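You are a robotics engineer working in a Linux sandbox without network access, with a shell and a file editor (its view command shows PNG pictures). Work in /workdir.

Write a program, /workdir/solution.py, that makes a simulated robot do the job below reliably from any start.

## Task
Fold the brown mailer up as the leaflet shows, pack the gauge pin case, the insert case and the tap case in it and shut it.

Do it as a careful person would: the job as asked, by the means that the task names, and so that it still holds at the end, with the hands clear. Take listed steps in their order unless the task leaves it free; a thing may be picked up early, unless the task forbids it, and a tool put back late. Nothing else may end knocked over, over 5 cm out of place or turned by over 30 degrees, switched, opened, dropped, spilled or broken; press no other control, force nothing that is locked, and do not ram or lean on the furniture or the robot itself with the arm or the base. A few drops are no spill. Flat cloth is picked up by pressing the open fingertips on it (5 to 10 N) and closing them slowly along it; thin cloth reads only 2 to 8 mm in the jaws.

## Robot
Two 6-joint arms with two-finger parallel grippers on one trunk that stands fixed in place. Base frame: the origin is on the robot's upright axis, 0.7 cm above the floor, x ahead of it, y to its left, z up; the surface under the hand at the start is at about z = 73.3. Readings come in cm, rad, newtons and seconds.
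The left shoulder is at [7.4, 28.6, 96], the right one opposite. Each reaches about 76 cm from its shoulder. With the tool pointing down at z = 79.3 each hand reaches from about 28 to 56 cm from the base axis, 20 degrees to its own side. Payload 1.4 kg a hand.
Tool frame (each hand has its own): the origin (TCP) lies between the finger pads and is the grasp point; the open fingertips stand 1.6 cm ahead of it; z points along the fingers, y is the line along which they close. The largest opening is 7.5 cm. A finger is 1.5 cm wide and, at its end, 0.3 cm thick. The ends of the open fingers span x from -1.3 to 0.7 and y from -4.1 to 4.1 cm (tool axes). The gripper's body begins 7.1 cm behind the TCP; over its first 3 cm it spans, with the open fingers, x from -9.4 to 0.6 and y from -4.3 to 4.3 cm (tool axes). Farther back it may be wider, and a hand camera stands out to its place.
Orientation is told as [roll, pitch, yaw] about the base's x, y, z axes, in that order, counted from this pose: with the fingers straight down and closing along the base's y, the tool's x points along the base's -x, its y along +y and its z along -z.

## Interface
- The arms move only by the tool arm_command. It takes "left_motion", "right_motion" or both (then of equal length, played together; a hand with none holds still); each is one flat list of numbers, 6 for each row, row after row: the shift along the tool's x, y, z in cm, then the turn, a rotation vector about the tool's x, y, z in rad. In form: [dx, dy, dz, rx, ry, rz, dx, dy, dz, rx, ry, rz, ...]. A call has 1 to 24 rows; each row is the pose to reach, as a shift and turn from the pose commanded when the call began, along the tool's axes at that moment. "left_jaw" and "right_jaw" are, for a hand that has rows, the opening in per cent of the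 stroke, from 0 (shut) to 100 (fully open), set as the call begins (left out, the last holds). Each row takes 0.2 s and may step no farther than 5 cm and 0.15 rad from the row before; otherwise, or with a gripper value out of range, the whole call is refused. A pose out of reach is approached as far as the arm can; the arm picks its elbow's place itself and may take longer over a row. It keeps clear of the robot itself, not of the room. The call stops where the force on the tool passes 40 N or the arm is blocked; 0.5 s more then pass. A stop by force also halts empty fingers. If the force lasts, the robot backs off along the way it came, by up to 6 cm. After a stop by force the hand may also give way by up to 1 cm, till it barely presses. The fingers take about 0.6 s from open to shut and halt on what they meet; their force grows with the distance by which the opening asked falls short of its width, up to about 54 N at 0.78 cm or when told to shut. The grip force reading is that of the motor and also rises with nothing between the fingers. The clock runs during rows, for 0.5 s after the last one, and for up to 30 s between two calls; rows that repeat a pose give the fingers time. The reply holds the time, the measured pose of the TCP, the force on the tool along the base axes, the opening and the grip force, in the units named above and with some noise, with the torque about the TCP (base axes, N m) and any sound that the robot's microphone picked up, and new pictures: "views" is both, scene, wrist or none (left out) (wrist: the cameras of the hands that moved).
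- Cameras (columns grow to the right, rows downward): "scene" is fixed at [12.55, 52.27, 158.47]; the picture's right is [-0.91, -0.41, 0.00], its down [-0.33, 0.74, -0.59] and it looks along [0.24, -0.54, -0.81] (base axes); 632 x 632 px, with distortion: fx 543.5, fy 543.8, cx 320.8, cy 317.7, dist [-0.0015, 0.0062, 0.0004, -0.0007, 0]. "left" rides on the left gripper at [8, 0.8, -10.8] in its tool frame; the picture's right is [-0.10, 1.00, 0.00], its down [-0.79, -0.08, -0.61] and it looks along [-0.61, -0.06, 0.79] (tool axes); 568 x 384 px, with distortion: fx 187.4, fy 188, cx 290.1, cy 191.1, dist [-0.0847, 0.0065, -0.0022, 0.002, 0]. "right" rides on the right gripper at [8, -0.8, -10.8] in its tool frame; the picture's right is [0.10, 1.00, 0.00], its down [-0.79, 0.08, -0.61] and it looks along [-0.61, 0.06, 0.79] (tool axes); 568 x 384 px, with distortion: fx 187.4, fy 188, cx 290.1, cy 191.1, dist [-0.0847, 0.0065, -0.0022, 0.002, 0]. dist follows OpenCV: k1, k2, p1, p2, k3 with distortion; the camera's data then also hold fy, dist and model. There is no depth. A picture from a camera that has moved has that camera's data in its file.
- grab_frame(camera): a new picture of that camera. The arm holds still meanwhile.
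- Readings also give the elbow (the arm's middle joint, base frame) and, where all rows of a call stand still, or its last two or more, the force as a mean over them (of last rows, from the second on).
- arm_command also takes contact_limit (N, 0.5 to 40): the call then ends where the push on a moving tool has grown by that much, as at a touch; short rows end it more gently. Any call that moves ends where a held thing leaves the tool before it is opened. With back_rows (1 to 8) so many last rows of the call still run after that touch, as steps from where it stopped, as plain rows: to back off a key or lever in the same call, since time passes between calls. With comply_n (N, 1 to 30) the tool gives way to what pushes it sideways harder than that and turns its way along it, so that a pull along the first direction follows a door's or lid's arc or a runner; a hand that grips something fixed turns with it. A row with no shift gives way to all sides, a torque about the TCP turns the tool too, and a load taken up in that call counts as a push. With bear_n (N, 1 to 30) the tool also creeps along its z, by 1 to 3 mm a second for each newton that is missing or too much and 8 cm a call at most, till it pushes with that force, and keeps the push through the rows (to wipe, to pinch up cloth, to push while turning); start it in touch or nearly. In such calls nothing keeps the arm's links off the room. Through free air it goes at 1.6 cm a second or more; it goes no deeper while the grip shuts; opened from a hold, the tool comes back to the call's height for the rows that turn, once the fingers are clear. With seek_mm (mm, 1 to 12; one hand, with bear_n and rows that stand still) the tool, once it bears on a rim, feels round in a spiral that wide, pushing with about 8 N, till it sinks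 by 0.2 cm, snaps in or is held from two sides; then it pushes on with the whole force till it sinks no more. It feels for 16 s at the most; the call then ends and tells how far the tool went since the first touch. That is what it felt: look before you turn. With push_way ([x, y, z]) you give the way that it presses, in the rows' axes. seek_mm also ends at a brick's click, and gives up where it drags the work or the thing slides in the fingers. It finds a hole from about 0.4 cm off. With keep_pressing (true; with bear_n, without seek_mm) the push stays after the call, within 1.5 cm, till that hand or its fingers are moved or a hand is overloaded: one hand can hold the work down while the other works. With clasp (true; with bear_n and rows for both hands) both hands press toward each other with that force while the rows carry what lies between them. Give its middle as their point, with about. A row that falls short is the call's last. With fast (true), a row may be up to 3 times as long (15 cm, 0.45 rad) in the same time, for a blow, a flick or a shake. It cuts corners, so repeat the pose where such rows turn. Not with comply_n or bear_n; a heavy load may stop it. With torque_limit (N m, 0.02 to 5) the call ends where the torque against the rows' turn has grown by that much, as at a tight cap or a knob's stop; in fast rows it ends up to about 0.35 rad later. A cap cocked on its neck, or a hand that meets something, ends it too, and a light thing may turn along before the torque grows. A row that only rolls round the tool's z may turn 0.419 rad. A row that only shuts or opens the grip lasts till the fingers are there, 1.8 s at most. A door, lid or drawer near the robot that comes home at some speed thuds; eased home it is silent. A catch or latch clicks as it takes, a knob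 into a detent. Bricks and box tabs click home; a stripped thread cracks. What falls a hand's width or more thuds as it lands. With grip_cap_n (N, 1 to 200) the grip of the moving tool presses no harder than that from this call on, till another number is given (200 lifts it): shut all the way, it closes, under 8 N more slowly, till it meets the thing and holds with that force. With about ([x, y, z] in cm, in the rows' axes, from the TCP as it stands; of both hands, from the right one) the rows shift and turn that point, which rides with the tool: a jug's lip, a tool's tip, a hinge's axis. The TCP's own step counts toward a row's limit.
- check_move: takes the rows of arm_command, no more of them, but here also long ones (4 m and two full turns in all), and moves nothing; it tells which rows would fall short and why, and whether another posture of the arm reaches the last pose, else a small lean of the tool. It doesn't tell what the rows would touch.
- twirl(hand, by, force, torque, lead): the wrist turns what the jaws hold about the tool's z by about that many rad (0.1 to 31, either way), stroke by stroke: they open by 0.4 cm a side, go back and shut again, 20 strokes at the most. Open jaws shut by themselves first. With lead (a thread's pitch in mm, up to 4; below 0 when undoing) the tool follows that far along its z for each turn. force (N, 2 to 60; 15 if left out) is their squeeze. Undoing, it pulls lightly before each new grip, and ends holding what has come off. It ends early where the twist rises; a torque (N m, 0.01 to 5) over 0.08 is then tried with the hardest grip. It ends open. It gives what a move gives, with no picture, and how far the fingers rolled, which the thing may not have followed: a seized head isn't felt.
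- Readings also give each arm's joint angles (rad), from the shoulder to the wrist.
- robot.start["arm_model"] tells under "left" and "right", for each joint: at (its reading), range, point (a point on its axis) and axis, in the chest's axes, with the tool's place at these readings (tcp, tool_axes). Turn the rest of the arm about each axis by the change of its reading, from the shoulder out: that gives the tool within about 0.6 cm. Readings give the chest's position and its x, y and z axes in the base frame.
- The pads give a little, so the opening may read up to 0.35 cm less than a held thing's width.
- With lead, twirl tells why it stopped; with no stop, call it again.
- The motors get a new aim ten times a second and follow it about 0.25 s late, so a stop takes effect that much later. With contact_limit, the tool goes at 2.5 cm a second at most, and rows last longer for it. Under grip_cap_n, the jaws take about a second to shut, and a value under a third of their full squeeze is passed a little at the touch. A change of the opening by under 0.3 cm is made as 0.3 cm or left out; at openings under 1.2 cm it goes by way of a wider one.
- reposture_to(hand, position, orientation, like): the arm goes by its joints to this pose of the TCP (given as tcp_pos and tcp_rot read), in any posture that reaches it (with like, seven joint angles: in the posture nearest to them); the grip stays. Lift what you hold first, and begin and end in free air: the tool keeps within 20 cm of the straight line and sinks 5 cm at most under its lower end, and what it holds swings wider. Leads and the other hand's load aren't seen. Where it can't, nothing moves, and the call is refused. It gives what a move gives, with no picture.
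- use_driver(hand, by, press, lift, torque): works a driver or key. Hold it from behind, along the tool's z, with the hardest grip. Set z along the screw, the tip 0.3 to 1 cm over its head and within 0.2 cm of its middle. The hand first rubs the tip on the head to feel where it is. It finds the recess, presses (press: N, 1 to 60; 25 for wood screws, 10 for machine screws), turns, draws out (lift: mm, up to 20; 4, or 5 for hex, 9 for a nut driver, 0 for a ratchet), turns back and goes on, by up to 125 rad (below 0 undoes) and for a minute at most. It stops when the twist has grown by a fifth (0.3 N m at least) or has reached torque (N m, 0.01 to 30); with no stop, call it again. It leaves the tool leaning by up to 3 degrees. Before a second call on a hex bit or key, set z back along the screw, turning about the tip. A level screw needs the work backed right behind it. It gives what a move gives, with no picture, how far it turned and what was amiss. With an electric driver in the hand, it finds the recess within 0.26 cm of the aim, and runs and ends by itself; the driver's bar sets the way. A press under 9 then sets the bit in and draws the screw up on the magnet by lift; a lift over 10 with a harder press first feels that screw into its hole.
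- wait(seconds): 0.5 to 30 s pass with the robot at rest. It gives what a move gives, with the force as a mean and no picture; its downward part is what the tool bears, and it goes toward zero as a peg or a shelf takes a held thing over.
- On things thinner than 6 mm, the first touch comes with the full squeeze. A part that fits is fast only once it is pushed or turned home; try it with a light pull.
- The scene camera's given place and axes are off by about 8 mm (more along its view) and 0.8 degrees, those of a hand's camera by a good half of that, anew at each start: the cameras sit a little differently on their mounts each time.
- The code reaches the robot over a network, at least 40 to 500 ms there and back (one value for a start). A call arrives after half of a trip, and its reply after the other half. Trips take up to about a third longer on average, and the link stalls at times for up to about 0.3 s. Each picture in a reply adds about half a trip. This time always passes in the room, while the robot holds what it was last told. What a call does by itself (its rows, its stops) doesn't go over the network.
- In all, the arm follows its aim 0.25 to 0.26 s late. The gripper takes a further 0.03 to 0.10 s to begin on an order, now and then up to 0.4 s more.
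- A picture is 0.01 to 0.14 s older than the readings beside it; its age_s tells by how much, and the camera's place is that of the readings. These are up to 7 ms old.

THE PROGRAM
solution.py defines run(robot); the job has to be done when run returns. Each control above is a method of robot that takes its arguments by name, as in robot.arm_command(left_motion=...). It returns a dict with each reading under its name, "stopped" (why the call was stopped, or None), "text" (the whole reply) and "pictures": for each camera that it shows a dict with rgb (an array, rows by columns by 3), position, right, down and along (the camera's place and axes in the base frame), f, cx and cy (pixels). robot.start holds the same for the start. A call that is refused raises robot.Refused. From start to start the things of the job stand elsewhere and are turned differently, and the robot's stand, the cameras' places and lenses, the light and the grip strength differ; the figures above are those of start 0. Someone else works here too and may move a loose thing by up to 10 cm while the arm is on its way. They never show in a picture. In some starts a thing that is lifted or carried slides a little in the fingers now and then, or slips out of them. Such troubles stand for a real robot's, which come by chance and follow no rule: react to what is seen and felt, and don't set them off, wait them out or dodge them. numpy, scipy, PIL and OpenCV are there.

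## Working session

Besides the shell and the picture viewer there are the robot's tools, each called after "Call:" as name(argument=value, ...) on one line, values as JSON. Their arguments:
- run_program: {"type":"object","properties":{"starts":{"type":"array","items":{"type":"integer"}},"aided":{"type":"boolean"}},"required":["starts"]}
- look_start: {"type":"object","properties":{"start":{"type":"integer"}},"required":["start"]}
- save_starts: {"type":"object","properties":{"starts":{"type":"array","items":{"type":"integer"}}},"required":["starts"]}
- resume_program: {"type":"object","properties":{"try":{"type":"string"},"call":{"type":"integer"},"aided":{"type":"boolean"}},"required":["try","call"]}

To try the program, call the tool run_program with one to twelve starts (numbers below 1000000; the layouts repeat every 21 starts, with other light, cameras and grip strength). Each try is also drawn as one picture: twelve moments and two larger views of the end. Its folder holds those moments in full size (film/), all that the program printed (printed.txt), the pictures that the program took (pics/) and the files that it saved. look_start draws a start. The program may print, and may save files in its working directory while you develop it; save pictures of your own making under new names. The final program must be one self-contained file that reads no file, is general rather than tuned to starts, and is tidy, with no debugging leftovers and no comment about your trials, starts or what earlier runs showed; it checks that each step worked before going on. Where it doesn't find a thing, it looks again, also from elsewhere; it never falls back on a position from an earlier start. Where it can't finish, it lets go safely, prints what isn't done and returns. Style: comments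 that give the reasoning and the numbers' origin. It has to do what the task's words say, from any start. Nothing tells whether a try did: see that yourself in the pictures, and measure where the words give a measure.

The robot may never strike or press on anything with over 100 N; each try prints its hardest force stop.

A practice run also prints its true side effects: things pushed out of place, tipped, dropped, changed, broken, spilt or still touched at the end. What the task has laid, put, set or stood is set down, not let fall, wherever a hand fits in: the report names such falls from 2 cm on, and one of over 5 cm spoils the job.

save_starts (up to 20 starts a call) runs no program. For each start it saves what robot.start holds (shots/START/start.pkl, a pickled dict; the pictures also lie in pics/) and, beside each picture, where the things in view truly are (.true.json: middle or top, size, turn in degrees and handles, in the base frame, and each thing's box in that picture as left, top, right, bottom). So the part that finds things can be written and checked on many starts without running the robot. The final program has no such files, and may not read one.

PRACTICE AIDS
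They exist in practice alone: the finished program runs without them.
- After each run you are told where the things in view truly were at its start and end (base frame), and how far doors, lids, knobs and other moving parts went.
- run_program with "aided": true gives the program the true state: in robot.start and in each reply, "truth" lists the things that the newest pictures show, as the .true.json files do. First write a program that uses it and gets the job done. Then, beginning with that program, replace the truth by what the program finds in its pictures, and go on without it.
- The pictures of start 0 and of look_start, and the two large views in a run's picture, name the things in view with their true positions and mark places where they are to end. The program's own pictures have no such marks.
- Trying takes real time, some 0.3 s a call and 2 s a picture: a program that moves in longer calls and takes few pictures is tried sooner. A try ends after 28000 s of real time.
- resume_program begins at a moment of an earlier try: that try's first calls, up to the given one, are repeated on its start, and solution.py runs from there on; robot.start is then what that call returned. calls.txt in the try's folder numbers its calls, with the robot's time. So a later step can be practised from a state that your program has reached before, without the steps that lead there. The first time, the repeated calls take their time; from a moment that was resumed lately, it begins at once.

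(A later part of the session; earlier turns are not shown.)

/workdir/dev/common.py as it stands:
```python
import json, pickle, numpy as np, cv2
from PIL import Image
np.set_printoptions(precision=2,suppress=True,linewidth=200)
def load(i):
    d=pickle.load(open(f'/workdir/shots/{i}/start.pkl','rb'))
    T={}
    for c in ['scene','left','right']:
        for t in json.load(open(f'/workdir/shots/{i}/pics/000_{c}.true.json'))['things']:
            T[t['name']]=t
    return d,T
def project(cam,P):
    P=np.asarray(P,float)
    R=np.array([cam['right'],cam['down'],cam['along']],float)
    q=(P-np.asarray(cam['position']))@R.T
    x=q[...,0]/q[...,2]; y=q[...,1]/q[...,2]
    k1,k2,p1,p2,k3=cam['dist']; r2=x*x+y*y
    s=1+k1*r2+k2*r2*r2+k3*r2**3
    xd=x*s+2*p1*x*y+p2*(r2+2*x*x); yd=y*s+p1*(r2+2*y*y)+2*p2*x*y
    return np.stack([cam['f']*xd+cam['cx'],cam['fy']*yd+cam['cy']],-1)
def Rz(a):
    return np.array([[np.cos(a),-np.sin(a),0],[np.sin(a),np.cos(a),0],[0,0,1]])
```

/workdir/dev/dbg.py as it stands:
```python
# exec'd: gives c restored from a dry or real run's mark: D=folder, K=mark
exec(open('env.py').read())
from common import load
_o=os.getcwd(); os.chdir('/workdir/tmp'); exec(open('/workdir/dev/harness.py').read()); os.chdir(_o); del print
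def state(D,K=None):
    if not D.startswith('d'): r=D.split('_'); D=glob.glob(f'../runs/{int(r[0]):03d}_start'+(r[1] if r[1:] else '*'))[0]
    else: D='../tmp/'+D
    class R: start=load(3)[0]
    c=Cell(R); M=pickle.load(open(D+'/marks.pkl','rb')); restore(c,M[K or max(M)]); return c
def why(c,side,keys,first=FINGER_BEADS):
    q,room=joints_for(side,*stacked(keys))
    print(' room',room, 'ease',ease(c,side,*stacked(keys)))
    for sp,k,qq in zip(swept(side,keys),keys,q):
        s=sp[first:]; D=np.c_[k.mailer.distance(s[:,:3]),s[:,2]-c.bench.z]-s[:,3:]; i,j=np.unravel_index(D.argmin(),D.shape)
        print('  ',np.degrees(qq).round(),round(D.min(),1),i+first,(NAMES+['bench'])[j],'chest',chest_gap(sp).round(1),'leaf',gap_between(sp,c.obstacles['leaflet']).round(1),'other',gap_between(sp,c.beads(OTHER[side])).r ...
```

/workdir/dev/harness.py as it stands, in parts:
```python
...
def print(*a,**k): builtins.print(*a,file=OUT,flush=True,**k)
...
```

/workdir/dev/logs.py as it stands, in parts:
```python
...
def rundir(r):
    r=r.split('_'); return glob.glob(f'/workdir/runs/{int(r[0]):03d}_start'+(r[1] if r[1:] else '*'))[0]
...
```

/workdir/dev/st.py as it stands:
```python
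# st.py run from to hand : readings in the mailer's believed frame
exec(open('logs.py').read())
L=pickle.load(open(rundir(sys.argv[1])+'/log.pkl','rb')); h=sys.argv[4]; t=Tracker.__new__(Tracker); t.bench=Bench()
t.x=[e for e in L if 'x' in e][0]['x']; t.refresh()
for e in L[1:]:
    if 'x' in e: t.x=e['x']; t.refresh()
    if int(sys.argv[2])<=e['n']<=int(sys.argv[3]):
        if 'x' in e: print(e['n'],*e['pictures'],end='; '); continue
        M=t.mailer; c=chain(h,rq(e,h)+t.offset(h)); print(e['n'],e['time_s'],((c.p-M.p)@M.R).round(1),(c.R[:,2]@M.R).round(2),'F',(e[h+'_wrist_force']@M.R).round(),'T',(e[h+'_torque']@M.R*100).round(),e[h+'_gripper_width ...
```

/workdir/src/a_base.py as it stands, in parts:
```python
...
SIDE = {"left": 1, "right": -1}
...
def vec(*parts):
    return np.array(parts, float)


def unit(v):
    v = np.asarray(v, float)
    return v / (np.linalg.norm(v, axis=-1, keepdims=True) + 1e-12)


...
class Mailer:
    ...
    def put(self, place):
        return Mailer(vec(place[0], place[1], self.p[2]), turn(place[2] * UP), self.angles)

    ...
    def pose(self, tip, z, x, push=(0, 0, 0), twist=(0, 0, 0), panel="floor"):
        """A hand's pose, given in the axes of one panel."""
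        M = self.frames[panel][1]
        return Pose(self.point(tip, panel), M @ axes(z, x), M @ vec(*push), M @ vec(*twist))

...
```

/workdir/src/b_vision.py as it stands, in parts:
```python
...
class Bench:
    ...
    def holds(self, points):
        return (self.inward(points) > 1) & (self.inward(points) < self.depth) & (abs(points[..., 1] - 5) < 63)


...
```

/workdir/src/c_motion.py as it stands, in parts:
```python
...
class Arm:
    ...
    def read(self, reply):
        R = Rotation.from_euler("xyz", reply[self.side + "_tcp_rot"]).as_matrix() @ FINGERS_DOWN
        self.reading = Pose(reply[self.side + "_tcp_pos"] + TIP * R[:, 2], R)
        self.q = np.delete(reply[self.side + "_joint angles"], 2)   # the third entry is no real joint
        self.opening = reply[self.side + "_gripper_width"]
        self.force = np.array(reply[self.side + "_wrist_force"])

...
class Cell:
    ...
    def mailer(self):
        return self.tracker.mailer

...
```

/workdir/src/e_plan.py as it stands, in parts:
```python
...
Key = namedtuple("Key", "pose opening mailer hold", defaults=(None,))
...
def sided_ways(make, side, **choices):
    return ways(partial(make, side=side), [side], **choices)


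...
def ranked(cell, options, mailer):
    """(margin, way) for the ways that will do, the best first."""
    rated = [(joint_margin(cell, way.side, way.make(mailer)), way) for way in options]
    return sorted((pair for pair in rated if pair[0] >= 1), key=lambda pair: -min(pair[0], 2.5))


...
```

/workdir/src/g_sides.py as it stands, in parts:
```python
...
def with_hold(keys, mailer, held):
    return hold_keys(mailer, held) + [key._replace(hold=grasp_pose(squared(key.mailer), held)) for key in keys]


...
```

```bash
cd /workdir/dev; cat > mt.py <<'E'
exec(open('logs.py').read())
L=pickle.load(open(rundir(sys.argv[1])+'/log.pkl','rb')); last={}
for e in L[1:]:
    if int(sys.argv[2])<=e['n']<=int(sys.argv[3]):
        for x in e.get('truth') or []:
            if x['name'] in ('brown mailer',sys.argv[4]) and last.get(x['name'])!=(x['centre'],x['yaw']): last[x['name']]=(x['centre'],x['yaw']); print(e['n'],x['name'][:3],*x['centre'][:2],x['yaw'],end=' | ')
print()
E
python3 mt.py 65_124 847 947 'tap case'; python3 st.py 65_124 864 872 left; grep -B1 -A4 '^  shove' ../runs/06[45]*/out.txt | grep -v 124 | cut -c1-190;  grep -B8 -A22 '!! 623' ../runs/065_start128/out.txt | cut -c1-150
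```

```text
847 bro 47.9 -11.8 -150.0 | 847 tap 49.6 -8.2 31.0 | 870 bro 47.8 -11.7 -150.0 | 870 tap 49.5 -8.1 31.0 | 872 bro 47.5 -11.3 -147.0 | 872 tap 49.0 -7.6 33.0 | 891 bro 47.4 -11.3 -147.0 | 891 tap 48.9 -7.6 33.0 | 892 bro 47.4 -11.2 -147.0 | 893 bro 47.3 -11.1 -146.0 | 893 tap 48.7 -7.4 34.0 | 913 bro 47.2 -11.1 -146.0 | 914 bro 47.0 -11.0 -146.0 | 914 tap 48.5 -7.4 34.0 | 915 bro 46.9 -11.0 -146.0 | 915 tap 48.4 -7.4 34.0 | 916 bro 46.9 -10.9 -145.0 | 916 tap 48.3 -7.3 35.0 | 939 bro 46.1 -10.7 -143.0 | 939 tap 47.4 -7.1 37.0 | 940 bro 46.1 -10.6 -142.0 | 940 tap 47.4 -7.0 37.0 | 
864 1591.7 [-3.  -5.3  6.8] [ 0.01  0.5  -0.87] F [ 3. -5. -0.] T [ 2. 12.  4.] 0.0 [0.55 0.84 1.38 0.42 1.29 1.08]
865 1592.8 [-3.1 -5.3  6.9] [ 0.01  0.5  -0.87] F [ 2. -4.  0.] T [  7.   0. -10.] 0.0 [0.55 0.84 1.37 0.43 1.29 1.08]
866 1594.0 [-3.2 -5.1  7.1] [ 0.    0.5  -0.86] F [ 4. -7.  0.] T [-1. -4. -3.] 0.0 [0.55 0.84 1.37 0.43 1.29 1.08]
867 1596.5 [-3.4 -1.8  2.4] [-0.    0.52 -0.85] F [ 3. -6. 10.] T [-25.   2.   5.] 0.0 [0.58 1.04 1.21 0.37 1.31 1.1 ]
868 1597.5 [-3.  -1.6  2.4] [ 0.01  0.52 -0.85] F [-1. -1.  9.] T [-30.  -3.  -9.] 0.0 [0.58 1.04 1.21 0.37 1.29 1.1 ]
869 1598.4 [-2.7 -1.6  2.4] [ 0.02  0.52 -0.85] F [-1. -4. 10.] T [-30.  -1.  -9.] 0.0 [0.58 1.04 1.21 0.37 1.29 1.1 ]
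870 1599.4 [-2.3 -1.6  2.3] [ 0.03  0.52 -0.85] F [-3.  1.  9.] T [-29.  -2.  -3.] 0.0 [0.59 1.04 1.21 0.37 1.28 1.1 ]
871 1600.3 [-2.1 -1.6  2.2] [ 0.04  0.52 -0.85] F [-2. -1.  8.] T [-25.  -2.  -8.] 0.0 [0.59 1.04 1.21 0.37 1.28 1.1 ]
872 1603.5 [-2.1 -4.8  7. ] [-0.    0.51 -0.86] F [-4.  8. -1.] T [1. 5. 7.] 0.0 [0.58 0.83 1.4  0.4  1.31 1.1 ]
../runs/064_start120/out.txt-  in 876  gau [5.7 0.4] 92 ([5.8 0.5] 93) ins [-2.2  2.2] 2 ([-2.1  2.4] 2) tap [-2.  -2.6] 0 ([-1.9 -2.5] -0)
../runs/064_start120/out.txt:  shove gauge pin case right {'spot': array([5.85, 0.47, 1.85]), 'lean': 30, 'camera': (1, 0, 0)}
../runs/064_start120/out.txt-    890 r pull 3.4 at [ 5.4 -0.1  1.7] err [-0.5 -0.5 -0.1] [-1.  1.  1.] F [ 3. -3.  6.] T [ -2. -19.  -8.] w 0.0
../runs/064_start120/out.txt-  inspect right {'height': 25, 'roll': 0}
../runs/064_start120/out.txt-  in 896  gau [5.1 1. ] 92 ([5.1 1.2] 91) ins [-2.1  2.3] 2 ([-2.1  2.4] 2) tap [-2.3 -2.6] 0 ([-2.2 -2.5] 1)
../runs/064_start120/out.txt-  lid right {'lean': -20, 'camera': -1, 'firm': 3.5}
--
--
../runs/065_start128/out.txt-  in 837  gau [ 5.7 -0.5] 91 ([ 5.8 -0.3] 94) ins [-2.3  2.2] 0 ([-2.1  2.2] 1) tap [-2.3 -2.4] -1 ([-2.2 -2.3] 0)
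../runs/065_start128/out.txt:  shove gauge pin case right {'spot': array([ 5.82, -0.28,  1.85]), 'lean': 30, 'camera': (1, 0, 0)}
../runs/065_start128/out.txt-    849 r pull 3.4 at [ 4.7 -0.2  2. ] err [-1.1  0.1  0.2] [0. 2. 2.] F [ 1. -3.  3.] T [ -7.  -9. -10.] w 0.0
../runs/065_start128/out.txt-  inspect right {'height': 25, 'roll': 0}
../runs/065_start128/out.txt-  in 856  gau [5.  0.1] 92 ([5.3 0.1] 93) ins [-2.3  2.2] 0 ([-2.3  2.2] 1) tap [-2.3 -2.4] 0 ([-2.3 -2.4] 0)
../runs/065_start128/out.txt-  lid left {'lean': 20, 'camera': -1, 'firm': 3.5}
== MARK 589 pack the insert case t 953.8 cpu 49
  carry right {'lift': 1.5, 'slant': 75, 'along': 4, 'camera': 1} [  46.      8.   -120.01] goal [  46.      8.   -120.01]
    605 r carried at [-4.2 -3.9  3.8] err [ 0.1 -0.2  0.4] [-0. -0.  0.] F [ 1. -2.  4.] T [-17.   1.  11.] w 0.25
  >> 611 carried 0.83 [45.8  8.1 73.9] -120 | 45.9 7.5 73.8 -121.0 0 FW=90/90 BW=89/90 RFE=91/90? RBE=85/90 ROW=88/90 RWT=86/83 RIW=94/97 RLW=-7/-7 LF
  pack {'name': 'tap case', 'slant': 38, 'side': 'right', 'yaw': 0}
  pick tap case right {'slant': 38, 'flip': 3.141592653589793, 'tilt': 0, 'room': 2.6}
  cs 615 tap c 0.70 [ 46.2 -45. ] 25 | [45.3, -45.3, 74.4] 24.0 0
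    620 r gripped 17.0 at [45.9 27.1  0.7] err [0.1 0.1 0.1] [ 1. -0.  0.] F [ 0. -2.  3.] T [-4. -8. -9.] w 2.57
  !! 623 stopped in row 9 (right hand): the held thing left the tool; the commanded pose is now the measured one
pack the tap case: the right hand was stopped on its way
TROUBLE 12 ['carry_out', 'pack', 'approach', 'travel']
  >> 631 recovered 0.85 [45.8  8.1 73.9] -120 | 45.9 7.5 73.8 -121.0 0 FW=90/90 BW=89/90? RFE=91/90? RBE=85/90? ROW=88/90 RWT=86/83 RIW=94/97? RLW=-7/
  pack {'name': 'tap case', 'slant': 38, 'side': 'right', 'yaw': 0}
  pick tap case right {'slant': 38, 'flip': 3.141592653589793, 'tilt': 0, 'room': 2.6}
  cs 634 tap c 0.71 [ 46.7 -32. ] 49 | [46.1, -32.3, 74.4] 47.0 0
    639 r gripped 16.4 at [34.1 20.8  0.5] err [-0.1  0.1 -0. ] [0. 0. 0.] F [-0. -1.  2.] T [ 1. -8. -0.] w 2.57
    654 r low at [-2.3 -2.2  1.5] err [-0.1  0.1 -0.5] [ 0. -0. -0.] F [-8.  4. -1.] T [ -9. -10.   2.] w 2.57
    658 r down at [-2.3 -2.4  1.3] err [-0.1 -0.1  0.4] [-0.  0.  0.] F [0. 0. 2.] T [  0. -16.  -9.] w 2.57
  inspect left {'height': 25, 'roll': 0}
  in 668  gau [ 5.8 -0.3] 92 ([ 5.9 -0.1] 92) ins [-2.3  2.1] 0 ([-2.3  2.2] 0) tap [-2.1 -2.4] 0 ([-1.9 -2.3] 1)
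== MARK 668 pack the tap case t 1084.4 cpu 53
  carry right {'lift': 1.5, 'slant': 75, 'along': 4, 'camera': 1} [ 42.    12.   -90.01] goal [ 42.    12.   -90.01]
    680 r carried at [ 4.4 -7.7  3.5] err [-0.1 -0.1  0.1] [-1.  0. -0.] F [-0.  1.  3.] T [ -3.  -1. -15.] w 0.25
  >> 686 carried 0.84 [42.1 11.9 73.9] -91 | 42.2 11.3 73.8 -92.0 0 FW=90/91 BW=89/90 RFE=91/90? RBE=85/90? ROW=88/90 RWT=86/83 RIW=94/97 RLW=-7/-7 LF
  wing left {'side': 'left', 'lean': 42}
    705 l top at [-5.3  4.  11.8] err [-0.  -0.3 -0.3] [-2. -1. -1.] F [-4. -4. 12.] T [ 12.  -3. -14.] w 0.22
  >> 712 0.77 [41.8 11.8 73.9] -88 | 41.9 11.3 73.8 -89.0 0 FW=90/91 BW=89/90 TF=-6/-4 RFE=91/90? RBE=85/90? ROW=88/90? RWT=86/83 RIW=94/97 RLW=-7/-7 
== MARK 712 fold the left lid wing t 1165.8 cpu 55
  carry left {'lift': 1.5, 'slant': 75, 'along': -4, 'camera': -1} [ 34.     0.   -70.01] goal [ 34.     0.   -70.01]
    731 l carried at [  9.5 -14.5   3.8] err [ 0.  -0.   0.4] [ 0. -0.  1.] F [-2.  0.  4.] T [-3. -6. -4.] w 0.25
  >> 737 carried 0.84 [33.9  0.4 73.9] -70 | 33.8 0.0 73.8 -71.0 0 FW=90/90 BW=90/90 TF=-5/-4 RFE=91/90 RBE=85/90? ROW=88/90 RWT=86/83 RIW=94/97 RLW=-
```

```bash
cd /workdir/dev; cat > shv.py <<'E'
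exec(open('dbg.py').read())
c=state('65_124',827)
def shove_keys(mailer, spot, side, out, lean, camera, held):
    fingers = unit((SIDE[side] * np.tan(np.radians(out)), np.tan(np.radians(lean)), -1))
    return with_hold([Key(mailer.pose(spot - back * fingers, fingers, camera), 0, mailer) for back in (6, 0)], mailer, held)
import collections,time
for side,spot in (('left',(-4.4,-2.3)),('left',(-4.0,2.2)),('right',(5.9,0.4)),('right',(5.3,-1.2)),('left',(-3.2,-3.4))):
    O=sided_ways(partial(shove_keys,spot=vec(*spot,1.8)),side,out=(0,15,30),lean=(0,15,30),camera=((1,0,0),(-1,0,0),(0,-1,0)),held=holds(side))
    cnt=collections.Counter(); ok=[]
    for pl in [(x,y,a) for x in (36,42,48) for y in (-12,0,12) for a in (-130,-90,-50)]:
        r=ranked(c,O,c.mailer.put(vec(pl[0],pl[1],np.radians(pl[2]))))
        if r: ok.append(pl)
        cnt.update({(w.make.keywords['out'],w.make.keywords['lean'],w.make.keywords['camera'][:2],w.make.keywords['held'].slant) for m,w in r if m>1.3})
    print(side,spot,len(ok),cnt.most_common(9))
E
python3 shv.py
```

```text
left (-4.4, -2.3) 14 [((30, 30, (1, 0), 45), 10), ((30, 15, (1, 0), 45), 8)]
left (-4.0, 2.2) 0 []
right (5.9, 0.4) 16 [((30, 30, (1, 0), 45), 12), ((30, 30, (-1, 0), 45), 11), ((30, 15, (-1, 0), 45), 8)]
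right (5.3, -1.2) 16 [((30, 30, (-1, 0), 45), 10), ((30, 15, (-1, 0), 45), 7), ((30, 0, (-1, 0), 45), 4)]
left (-3.2, -3.4) 15 [((15, 30, (0, -1), 45), 13), ((30, 30, (0, -1), 60), 12), ((30, 30, (0, -1), 45), 12), ((30, 30, (1, 0), 45), 8), ((30, 0, (1, 0), 45), 5), ((30, 30, (0, -1), 110), 2)]
```

```bash
cd /workdir/dev; sed -i "s/^for side,spot in .*/for side,spot in (('left',(-3.3,-2.5)),('left',(-3.6,1.3)),('left',(-3.6,2.0)),('right',(5.9,-1.4)),('right',(5.3,-3)),('left',(-2.2,-3.6)),('right',(3,1.3))):/; s/out=(0,15,30),lean=(0,15,30)/out=(15,25,35),lean=(10,25,35)/" shv.py; python3 shv.py
```

```text
left (-3.3, -2.5) 18 [((15, 35, (0, -1), 45), 13), ((25, 35, (0, -1), 45), 13), ((35, 35, (0, -1), 45), 12), ((35, 35, (0, -1), 60), 12), ((35, 25, (1, 0), 45), 9), ((35, 35, (1, 0), 45), 9), ((35, 10, (1, 0), 45), 6), ((35, 35, (0, -1), 110), 3)]
left (-3.6, 1.3) 0 []
left (-3.6, 2.0) 0 []
right (5.9, -1.4) 18 [((15, 35, (0, -1), 60), 13), ((15, 35, (0, -1), 45), 13), ((35, 25, (1, 0), 45), 12), ((35, 35, (0, -1), 45), 12), ((35, 35, (0, -1), 60), 12), ((35, 25, (-1, 0), 45), 11), ((35, 35, (-1, 0), 45), 11), ((35, 25, (-1, 0), 60), 11), ((35, 35, (-1, 0), 60), 11)]
right (5.3, -3) 20 [((15, 35, (0, -1), 45), 13), ((35, 25, (1, 0), 45), 12), ((35, 35, (0, -1), 45), 12), ((25, 35, (0, -1), 45), 12), ((35, 35, (0, -1), 60), 12), ((25, 35, (0, -1), 60), 12), ((35, 10, (1, 0), 45), 11), ((35, 25, (-1, 0), 45), 10), ((35, 25, (-1, 0), 60), 10)]
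left (-2.2, -3.6) 14 [((25, 25, (0, -1), 45), 13), ((25, 35, (0, -1), 45), 13), ((35, 35, (0, -1), 45), 12), ((35, 35, (0, -1), 60), 12), ((35, 25, (1, 0), 45), 9), ((35, 35, (1, 0), 45), 8), ((35, 10, (1, 0), 45), 7), ((35, 35, (0, -1), 110), 2)]
right (3, 1.3) 0 []
```

```bash
cd /workdir/dev; sed -i "s/^for side,spot in .*/for side,spot in (('left',(-3.3,-2.3)),('left',(-3.6,1.3)),('left',(-3.6,2.2)),('right',(5.9,0.4)),('right',(5.3,-1.4)),('left',(-2.2,-3.6))):/; s/out=(15,25,35),lean=(10,25,35)/out=(0,10,25),lean=(15,25,35)/; s/held=holds(side)/held=[Grasp('front wall',a*SIDE[side],sl,SIDE[side]) for a,sl in ((6,45),(6,35))]/" shv.py; python3 shv.py
```

```text
left (-3.3, -2.3) 15 [((25, 35, (0, -1), 45), 12), ((10, 35, (0, -1), 45), 12), ((0, 25, (0, -1), 35), 11), ((0, 35, (0, -1), 35), 11), ((25, 35, (0, -1), 35), 11), ((10, 35, (0, -1), 35), 11), ((25, 25, (1, 0), 35), 8), ((25, 15, (1, 0), 35), 7), ((25, 35, (1, 0), 35), 7)]
left (-3.6, 1.3) 16 [((0, 35, (0, -1), 35), 11), ((25, 25, (-1, 0), 35), 10), ((25, 15, (-1, 0), 35), 6)]
left (-3.6, 2.2) 16 [((0, 35, (0, -1), 35), 11), ((25, 25, (-1, 0), 35), 10)]
right (5.9, 0.4) 16 [((25, 35, (1, 0), 45), 13), ((10, 25, (1, 0), 35), 12), ((25, 25, (1, 0), 45), 12), ((25, 35, (1, 0), 35), 12), ((25, 25, (1, 0), 35), 11), ((25, 25, (-1, 0), 45), 10), ((25, 35, (-1, 0), 45), 10), ((25, 35, (-1, 0), 35), 9), ((25, 25, (-1, 0), 35), 9)]
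right (5.3, -1.4) 15 [((25, 15, (1, 0), 45), 12), ((0, 35, (0, -1), 45), 12), ((10, 35, (0, -1), 45), 12), ((25, 15, (1, 0), 35), 11), ((25, 25, (1, 0), 35), 11), ((25, 35, (1, 0), 35), 11), ((0, 35, (0, -1), 35), 11), ((10, 35, (0, -1), 35), 11), ((25, 25, (-1, 0), 45), 10)]
left (-2.2, -3.6) 13 [((25, 25, (0, -1), 45), 12), ((25, 35, (0, -1), 45), 12), ((25, 25, (0, -1), 35), 11), ((25, 35, (0, -1), 35), 11), ((10, 25, (0, -1), 35), 11), ((25, 25, (1, 0), 35), 8), ((25, 15, (1, 0), 35), 8), ((10, 35, (0, -1), 35), 8), ((25, 35, (1, 0), 35), 7)]
```

```bash
cd /workdir/dev; sed -i "s/^for side,spot in .*/for side,spot in (('left',(-3.6,1.3)),('left',(-3.6,2.2)),('left',(-5,1.5)),('right',(-1,1.5))):/; s/out=(0,10,25),lean=(15,25,35)/out=(0,10,20,30,40),lean=(25,35,45)/; s/held=\[Grasp.*/held=holds(side))/; s/(0,-1,0))/(0,-1,0),(1,-1,0),(-1,-1,0))/" shv.py; python3 shv.py
```

```text
left (-3.6, 1.3) 16 []
left (-3.6, 2.2) 0 []
left (-5, 1.5) 20 [((40, 35, (1, -1), 45), 14), ((40, 35, (1, -1), 60), 14), ((40, 45, (0, -1), 60), 13), ((40, 45, (1, -1), 45), 12), ((40, 45, (0, -1), 45), 12), ((40, 45, (1, -1), 60), 12), ((10, 45, (1, -1), 45), 12), ((10, 45, (0, -1), 45), 12), ((40, 25, (1, 0), 45), 8)]
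right (-1, 1.5) 0 []
```

```bash
cd /workdir; ls; ls src; wc src/*; cat src/h_cases.py
```

```text
bak
dev
pics
runs
shots
solution.py
src
start0
tmp
a_base.py
b_vision.py
c_motion.py
d_survey.py
e_plan.py
f_walls.py
g_sides.py
h_cases.py
i_lid.py
y_job.py
z_run.py
   285   1772  12391 src/a_base.py
   438   2831  22879 src/b_vision.py
   295   1852  15057 src/c_motion.py
   232   1694  13045 src/d_survey.py
   356   2097  17221 src/e_plan.py
   185   1242   9968 src/f_walls.py
   209   1422  10889 src/g_sides.py
   291   1829  14505 src/h_cases.py
   181   1195   9309 src/i_lid.py
    88    482   4255 src/y_job.py
    12     46    408 src/z_run.py
  2572  16462 129927 total


# ------------------------------------------------------------------ the cases

CASE_GRIP = 20.0
ANY_SLANTS = (20, 35, 0, 42)
CARRY_HEIGHT = 3.2   # just over the other cases, so that a slip is no long fall

# The gauge case lies across the right end, the other two side by side. Each is lowered at `entry`
# and slid to `middle`. The hand's top leans (degrees along x and y) away from the wall or the lid.
Slot = namedtuple("Slot", "middle entry lean yaws slants")
SLOTS = {"gauge pin case": Slot((5.3, 0.4), (4.3, 0.4), (-12, 0), (-90,), (33, 40)),
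         "insert case": Slot((-2.3, 2.4), (-3.0, 1.3), (0, -13), (0, 180), (25, 38, 10)),
         "tap case": Slot((-2.2, -2.3), (-3.0, -2.2), (0, 8), (0, 180), (25, 38, 10))}


def case_key(mailer, name, case, slant, tilt=0.0, lift=0.0, room=0.0):
    """The jaws across a case, `room` wider than it, with the camera toward the case's +x."""
    width = CASES[name].size[1]
    R = turn(case.yaw * UP) @ turn([np.radians(tilt), 0, 0]) @ axes((-sind(slant), 0, -cosd(slant)), (1, 0, 0))
    high = lift + 0.3 + 0.55 * sind(slant) + width / 2 * sind(abs(tilt))
    return Key(Pose(case.p + high * UP, R), width + room, mailer)


def case_margin(cell, side, name, keys):
    """As margin, but the fingers too must keep off the card and the other cases."""
    others = np.vstack([spheres for other, spheres in cell.obstacles.items() if other != name])
    return min(margin(cell, side, keys, 4), *(1.2 + gap_between(spheres, others) for spheres in swept(side, keys)))


def pick_keys(cell, name, slant, flip, tilt, room):
    case = Case(cell.cases[name].p, cell.cases[name].yaw + flip)
    return [case_key(cell.mailer, name, case, slant, tilt, lift, room) for lift in (7, 3.5, 0)]


def pick_margin(cell, name, way):
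    """As case_margin, but no card may come between the fingers either."""
    keys = way.make()
    (p, R, *_), half = keys[-1].pose, keys[-1].opening / 2 - 0.5
    between_fingers = beads(p - R @ (0, half, 1), p - R @ (0, -half, 1), 12, 0.2)
    return case_margin(cell, way.side, name, keys) if card_gap(between_fingers, cell.mailer) > 0 else 0


def pick_ways(cell, name, slants):
    """The ways to pick a case up, the best first. Where it lies close to something, the jaws open less, and lean."""
    for tilts, rooms in (((0,), (2.6,)), ((0, 13, -13), (1.2, 0.7))):
        options = ways(partial(pick_keys, cell, name), slant=slants, flip=(0, np.pi), tilt=tilts, room=rooms)
        rated = [(pick_margin(cell, name, way), way) for way in options]
        if max(room for room, _ in rated) >= 1:
            return [way for room, way in sorted(rated, key=lambda pair: -min(pair[0], 2)) if room >= 1]
    return []


def pick_up(cell, name, way):
    side, arm, keys = way.side, cell.arms[way.side], way.make()
    print('  pick',name,side,way.make.keywords)
    stand_by(cell, OTHER[side], keys)
    for attempt in range(3):
        cell.travel(side, keys[0].pose, keys[0].opening)
        before, boxed = cell.cases[name], name in cell.inside
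        must_see(cell, cell.views() if boxed else cell.views(side), name)
        seen = cell.cases[name]
        cell.cases[name] = Case(seen.p, before.yaw + wrap(2 * (seen.yaw - before.yaw)) / 2)
        keys = way.make()
        if pick_margin(cell, name, way) < 0.5:
            raise Trouble(f"the {name} does not lie as it did")
        if norm(seen.p - before.p) < 2:
            break
    follow(cell, side, keys[:2], 6)
    cell.settle(side)
    follow(cell, side, keys[2:])
    width = cell.grip(side, 0, grip_cap_n=CASE_GRIP); hand(cell,side,f'gripped {cell.reply[side+"_grasp_force"]}')
    if abs(CASES[name].size[1:] - width).min() > 0.45:   # it may be lying on its side
        cell.move({side: [keys[2].pose] * 3 + [keys[0].pose]}, jaws={side: keys[0].opening})
        raise Trouble(f"the {side} hand has missed the {name}")
    spheres = cell.obstacles.pop(name)
    cell.inside.pop(name, None)
    arm.load = np.c_[(spheres[:, :3] - keys[2].pose.p) @ keys[2].pose.R, spheres[:, 3]]
    arm.case = (name, way.make.keywords["slant"])
    follow(cell, side, keys[:1] if boxed else keys[1:2])


def lay_down(cell, side, keys):
    """Follows the keys, opens the jaws where the keys do, and leaves by the rest."""
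    arm, held = cell.arms[side], [key for key in keys if key.opening == keys[0].opening]
    name, above = arm.case[0], arm.goal
    follow(cell, side, held[:-1], 3); hand(cell,side,'low')
    if cell.pose(side).p[2] > arm.goal.p[2] + 2.5:
        cell.move({side: [above]})
        raise Trouble(f"the {name} has come down on something")
    cell.settle(side, within=0.3)
    follow(cell, side, held[-1:], 3); hand(cell,side,'down')
    cell.grip(side, keys[-1].opening)
    cell.cases[name] = cell.cases[name]._replace(p=vec(*held[-1].pose.p[:2], cell.bench.z))
    arm.load, arm.case = np.zeros((0, 4)), None
    follow(cell, side, keys[len(held):])


def must_see(cell, views, name):
    if not find_case(cell, views, name):
        raise Trouble(f"the {name} is not to be seen")
    tellcase(cell,name)


def aside_keys(cell, side, name, slant, spare=lambda spheres: 9):
    """Keys that lay a case on the bench where it can be taken up for packing: near by, but far out
    to the side, and with room to spare. None if there is no such spot."""
    spots = [vec(x, SIDE[side] * y, cell.bench.z) for x in range(22, 60, 3) for y in range(17, 58, 4)]
    spots.sort(key=lambda spot: norm(spot - cell.cases[name].p) - 2 * min(abs(spot[1]), 45))
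    clear = cv2.erode(np.uint8(cell.free), np.ones((7, 7)))
    others = np.vstack([spheres for other, spheres in cell.obstacles.items() if other != name])
    for gap, spot, veer in itertools.product((4, 2), spots, (0, 0.8, -0.8)):
        case = Case(spot, veer + np.arctan2(SIDE[side] * SHOULDER[1] - spot[1], SHOULDER[0] - spot[0]))
        spheres = case_beads(name, case)
        if (clear[tuple(np.int32(spheres[:, :2] - PLAN[0, 0]).T)].all()
                and min(gap_between(spheres, others), card_gap(spheres, cell.mailer), spare(spheres) + 2) > gap):
            key = partial(case_key, cell.mailer, name, case)
            keys = [key(slant, lift=CARRY_HEIGHT), key(slant), key(slant, lift=7, room=2)]
            again = [key(SLOTS[name].slants[0], lift=lift, room=2.6) for lift in (7, 0)]
            if case_margin(cell, side, name, keys + again) > 1.5:
                return keys
    return None


def put_aside(cell, side, keys=None):
    name, slant = cell.arms[side].case
    keys = keys or aside_keys(cell, side, name, slant)
    if not keys:
        raise Trouble(f"there is no room for the {name}")
    cell.travel(side, keys[0].pose)
    lay_down(cell, side, keys)
    must_see(cell, cell.views(side), name)


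def make_room(cell, hands, shapes):
    """Puts a case aside if it lies in the way of hands or of the mailer. True if one was moved."""
    def spare(spheres):
        return min([gap_between(spheres, hand) - 1.2 for hand in hands] + [card_gap(spheres, shape) - 2 for shape in shapes])

    for name in CASES:
        if name in cell.obstacles and name not in cell.inside and spare(cell.obstacles[name]) < 0:
            for way in pick_ways(cell, name, ANY_SLANTS)[:1]:
                keys = aside_keys(cell, way.side, name, way.make.keywords["slant"], spare)
                if keys:
                    pick_up(cell, name, way)
                    put_aside(cell, way.side, keys)
                    return True
    return False


def fetch_keys(cell, name, side, veer, sway, lean, roll):
    """A fingertip on top of a case that cannot be gripped draws it toward where the arm works best."""
    top = cell.cases[name].p + CASES[name].size[2] * UP
    out = unit((top - SHOULDER * [1, SIDE[side], 1]) * [1, 1, 0])
    R = turn(np.radians(sway) * out) @ axes(sind(lean) * out - cosd(lean) * UP, turn(np.radians(roll) * UP) @ -out)
    way = turn(np.radians(veer) * UP) @ unit((vec(42, 38 * SIDE[side], 0) - top) * [1, 1, 0])
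    pull = DRAG_PRESS * (BENCH_FRICTION * way - UP)
    steps = ((0, 6, 0 * UP), (0, 0, 0 * UP), (0, 0, -DRAG_PRESS * UP), (0, 0, pull), (11, 0, pull), (11, 0, 0 * UP), (11, 6, 0 * UP))
    return [Key(Pose(top + far * way + high * UP, R, push), 0, cell.mailer) for far, high, push in steps]


def fetch_ways(cell, name):
    return [way for side in SIDE for way in sided_ways(partial(fetch_keys, cell, name), side, veer=(0, 35, -35),
                                                       sway=(0, 30, -30), lean=(0, 30, -20, 45, 60), roll=(90, -90, 60, -60))]


def fetch(cell, name):
    way = max(fetch_ways(cell, name), key=lambda way: min(case_margin(cell, way.side, name, way.make()), 2)); print('  fetch',name,way.make.keywords)
    if case_margin(cell, way.side, name, way.make()) < 0.5:
        raise Trouble(f"the {name} is out of reach")
    stand_by(cell, OTHER[way.side], way.make())
    before = way.make()[0].pose
    cell.travel(way.side, before, 0)
    if find_case(cell, cell.views(way.side), name) and apart(way.make()[0].pose, before)[0] < 3:
        follow(cell, way.side, way.make(), 5)
        find_case(cell, cell.views(way.side), name); tellcase(cell,name)


def pack_keys(mailer, name, side, yaw, slant):
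    """From beside the mailer over its side wall and down into the slot."""
    slot = SLOTS[name]
    tilt = np.dot(slot.lean, (sind(yaw), -cosd(yaw)))

    def key(spot, lift, room=0.0):
        case = Case(mailer.point((*spot, HALF_CARD)), mailer.place[2] + np.radians(yaw))
        return case_key(mailer, name, case, slant, tilt, lift, room)

    gate, over = (-18.5 * SIDE[side], -1.5), HEIGHT + 2.3   # a case may hang a centimetre low in the jaws
    return [key(gate, CARRY_HEIGHT), key(gate, over), key((slot.entry[0], -1.5), over), key(slot.entry, over),
            key(slot.entry, 3), key(slot.entry, 1.1), key(slot.middle, 1.0), key(slot.middle, 0),
            key(slot.middle, 1.6, 0.7), key(slot.entry, 4, 0.7), key(slot.entry, over, 0.7)]


def overlook_keys(mailer, height, roll):
    """The hand's camera faces the floor from where no wall hides a case, and the fingers are beside it in the picture."""
    eye = vec(0, -0.3 * height, height)
    R = mailer.R @ axes(-eye, (cosd(roll), sind(roll), 0)) @ turn([0, 0.3, 0])
    return [Key(Pose(mailer.point(eye) - R @ (8, 0, -10.8 - TIP), R), STROKE, mailer)]


def inspect(cell, *names):
    """Finds anew the named cases and those that lie in the mailer, where one may hide another."""
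    way = arrange(cell, ways(overlook_keys, height=(25, 30, 22), roll=(0, 180, 30, 150, -30, -150, 60, 120))); print('  inspect',way.side,way.make.keywords)
    keys = way.make(cell.mailer)
    stand_by(cell, OTHER[way.side], keys)
    cell.travel(way.side, keys[0].pose, STROKE)
    views = look(cell, shift=1)
    for name in [*cell.inside, *names]:
        seen = find_case(cell, [view for view in views if view.name == way.side], name) or find_case(cell, views, name)
        if not seen and name in names:
            raise Trouble(f"the {name} is not to be seen")
    tellin(cell) #dbg


def is_packed(cell, name):
    """The case lies in its slot. Elsewhere in the mailer it stays only if it cannot be taken up again."""
    slot, case = SLOTS[name], cell.inside.get(name)
    if case is None:
        return False
    neat = (abs(case.p[:2] - slot.middle) < (2.2, 1.5)).all() and abs(np.sin(case.yaw - np.radians(slot.yaws[0]))) < 0.2
    return neat or cell.failures > ATTEMPTS / 2 or not pick_ways(cell, name, slot.slants)


def shove_keys(mailer, spot, lean, camera):
    return [Key(mailer.pose(spot + high * vec(0, -sind(lean), cosd(lean)), (0, sind(lean), -cosd(lean)), camera), 0, mailer)
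            for high in (6, 0)]


def shove(cell, name):
    """A fingertip on top of a case slides it to its slot. The arm is too soft to do that by distance,
    so it pulls harder and harder till it reads that it is there."""
    case = cell.inside[name]
    spot = vec(*case.p[:2], HALF_CARD + CASES[name].size[2])
    way = arrange(cell, ways(partial(shove_keys, spot=spot), lean=(15, 30, 0), camera=((1, 0, 0), (-1, 0, 0), (0, -1, 0)))); print('  shove',name,way.side,way.make.keywords)
    side = way.side
    stand_by(cell, OTHER[side], way.make(cell.mailer))
    above, on = (key.pose for key in approach(cell, way))
    by, press = cell.mailer.R @ vec(*(SLOTS[name].middle - case.p[:2]), 0), -0.8 * DRAG_PRESS * UP
    cell.move({side: [on, on._replace(push=press)]})
    start = cell.pose(side).p
    for pull in np.arange(3, 14, 0.4):
        cell.move({side: [on._replace(push=pull * unit(by) + press)]})
        went = cell.pose(side).p - start
        if went @ unit(by) > norm(by):
            break
    hand(cell,side,f'pull {pull}') #dbg
    cell.move({side: [Pose(on.p + went, on.R, press), shifted(on, went), shifted(above, went)]})


def tidy(cell):
    """Sees to it that no case lies where a wing or the tuck flap goes. True if one had to be moved."""
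    inspect(cell)
    for name, case in cell.inside.items():
        reach = abs(turn(case.yaw * UP)) @ CASES[name].size / 2
        if abs(case.p[0]) + reach[0] > 8.15 or reach[1] - case.p[1] > 4.6:   # 0.4 short of their inner faces
            shove(cell, name)
            return True
    return False


def picks_for_packing(cell, name):
    """Where there are none, the case is first laid or drawn to a better place."""
    for attempt in range(5):
        picks = pick_ways(cell, name, SLOTS[name].slants)
        if picks:
            return picks
        steep = pick_ways(cell, name, ANY_SLANTS)
        if steep:
            pick_up(cell, name, steep[0])
            put_aside(cell, steep[0].side)
        else:
            fetch(cell, name)
    raise Trouble(f"the {name} cannot be gripped")


def pack(cell, name):
    pick_for = {way: pick for pick in picks_for_packing(cell, name) for way in sided_ways(
        partial(pack_keys, name=name, slant=pick.make.keywords["slant"]), pick.side, yaw=SLOTS[name].yaws)}
    way = arrange(cell, list(pick_for)); print('  pack',way.make.keywords)
    side = way.side
    if pick_margin(cell, name, pick_for[way]) < 1:
        raise Trouble(f"the way to the {name} is no longer free")
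    pick_up(cell, name, pick_for[way])
    stand_by(cell, OTHER[side], way.make(cell.mailer))
    keys = approach(cell, way)
    if cell.arms[side].opening < 1.1:
        raise Trouble(f"the {name} has slipped out")
    follow(cell, side, keys[1:4], 7)
    cell.settle(side)
    lay_down(cell, side, keys[4:])
    inspect(cell, name)
```

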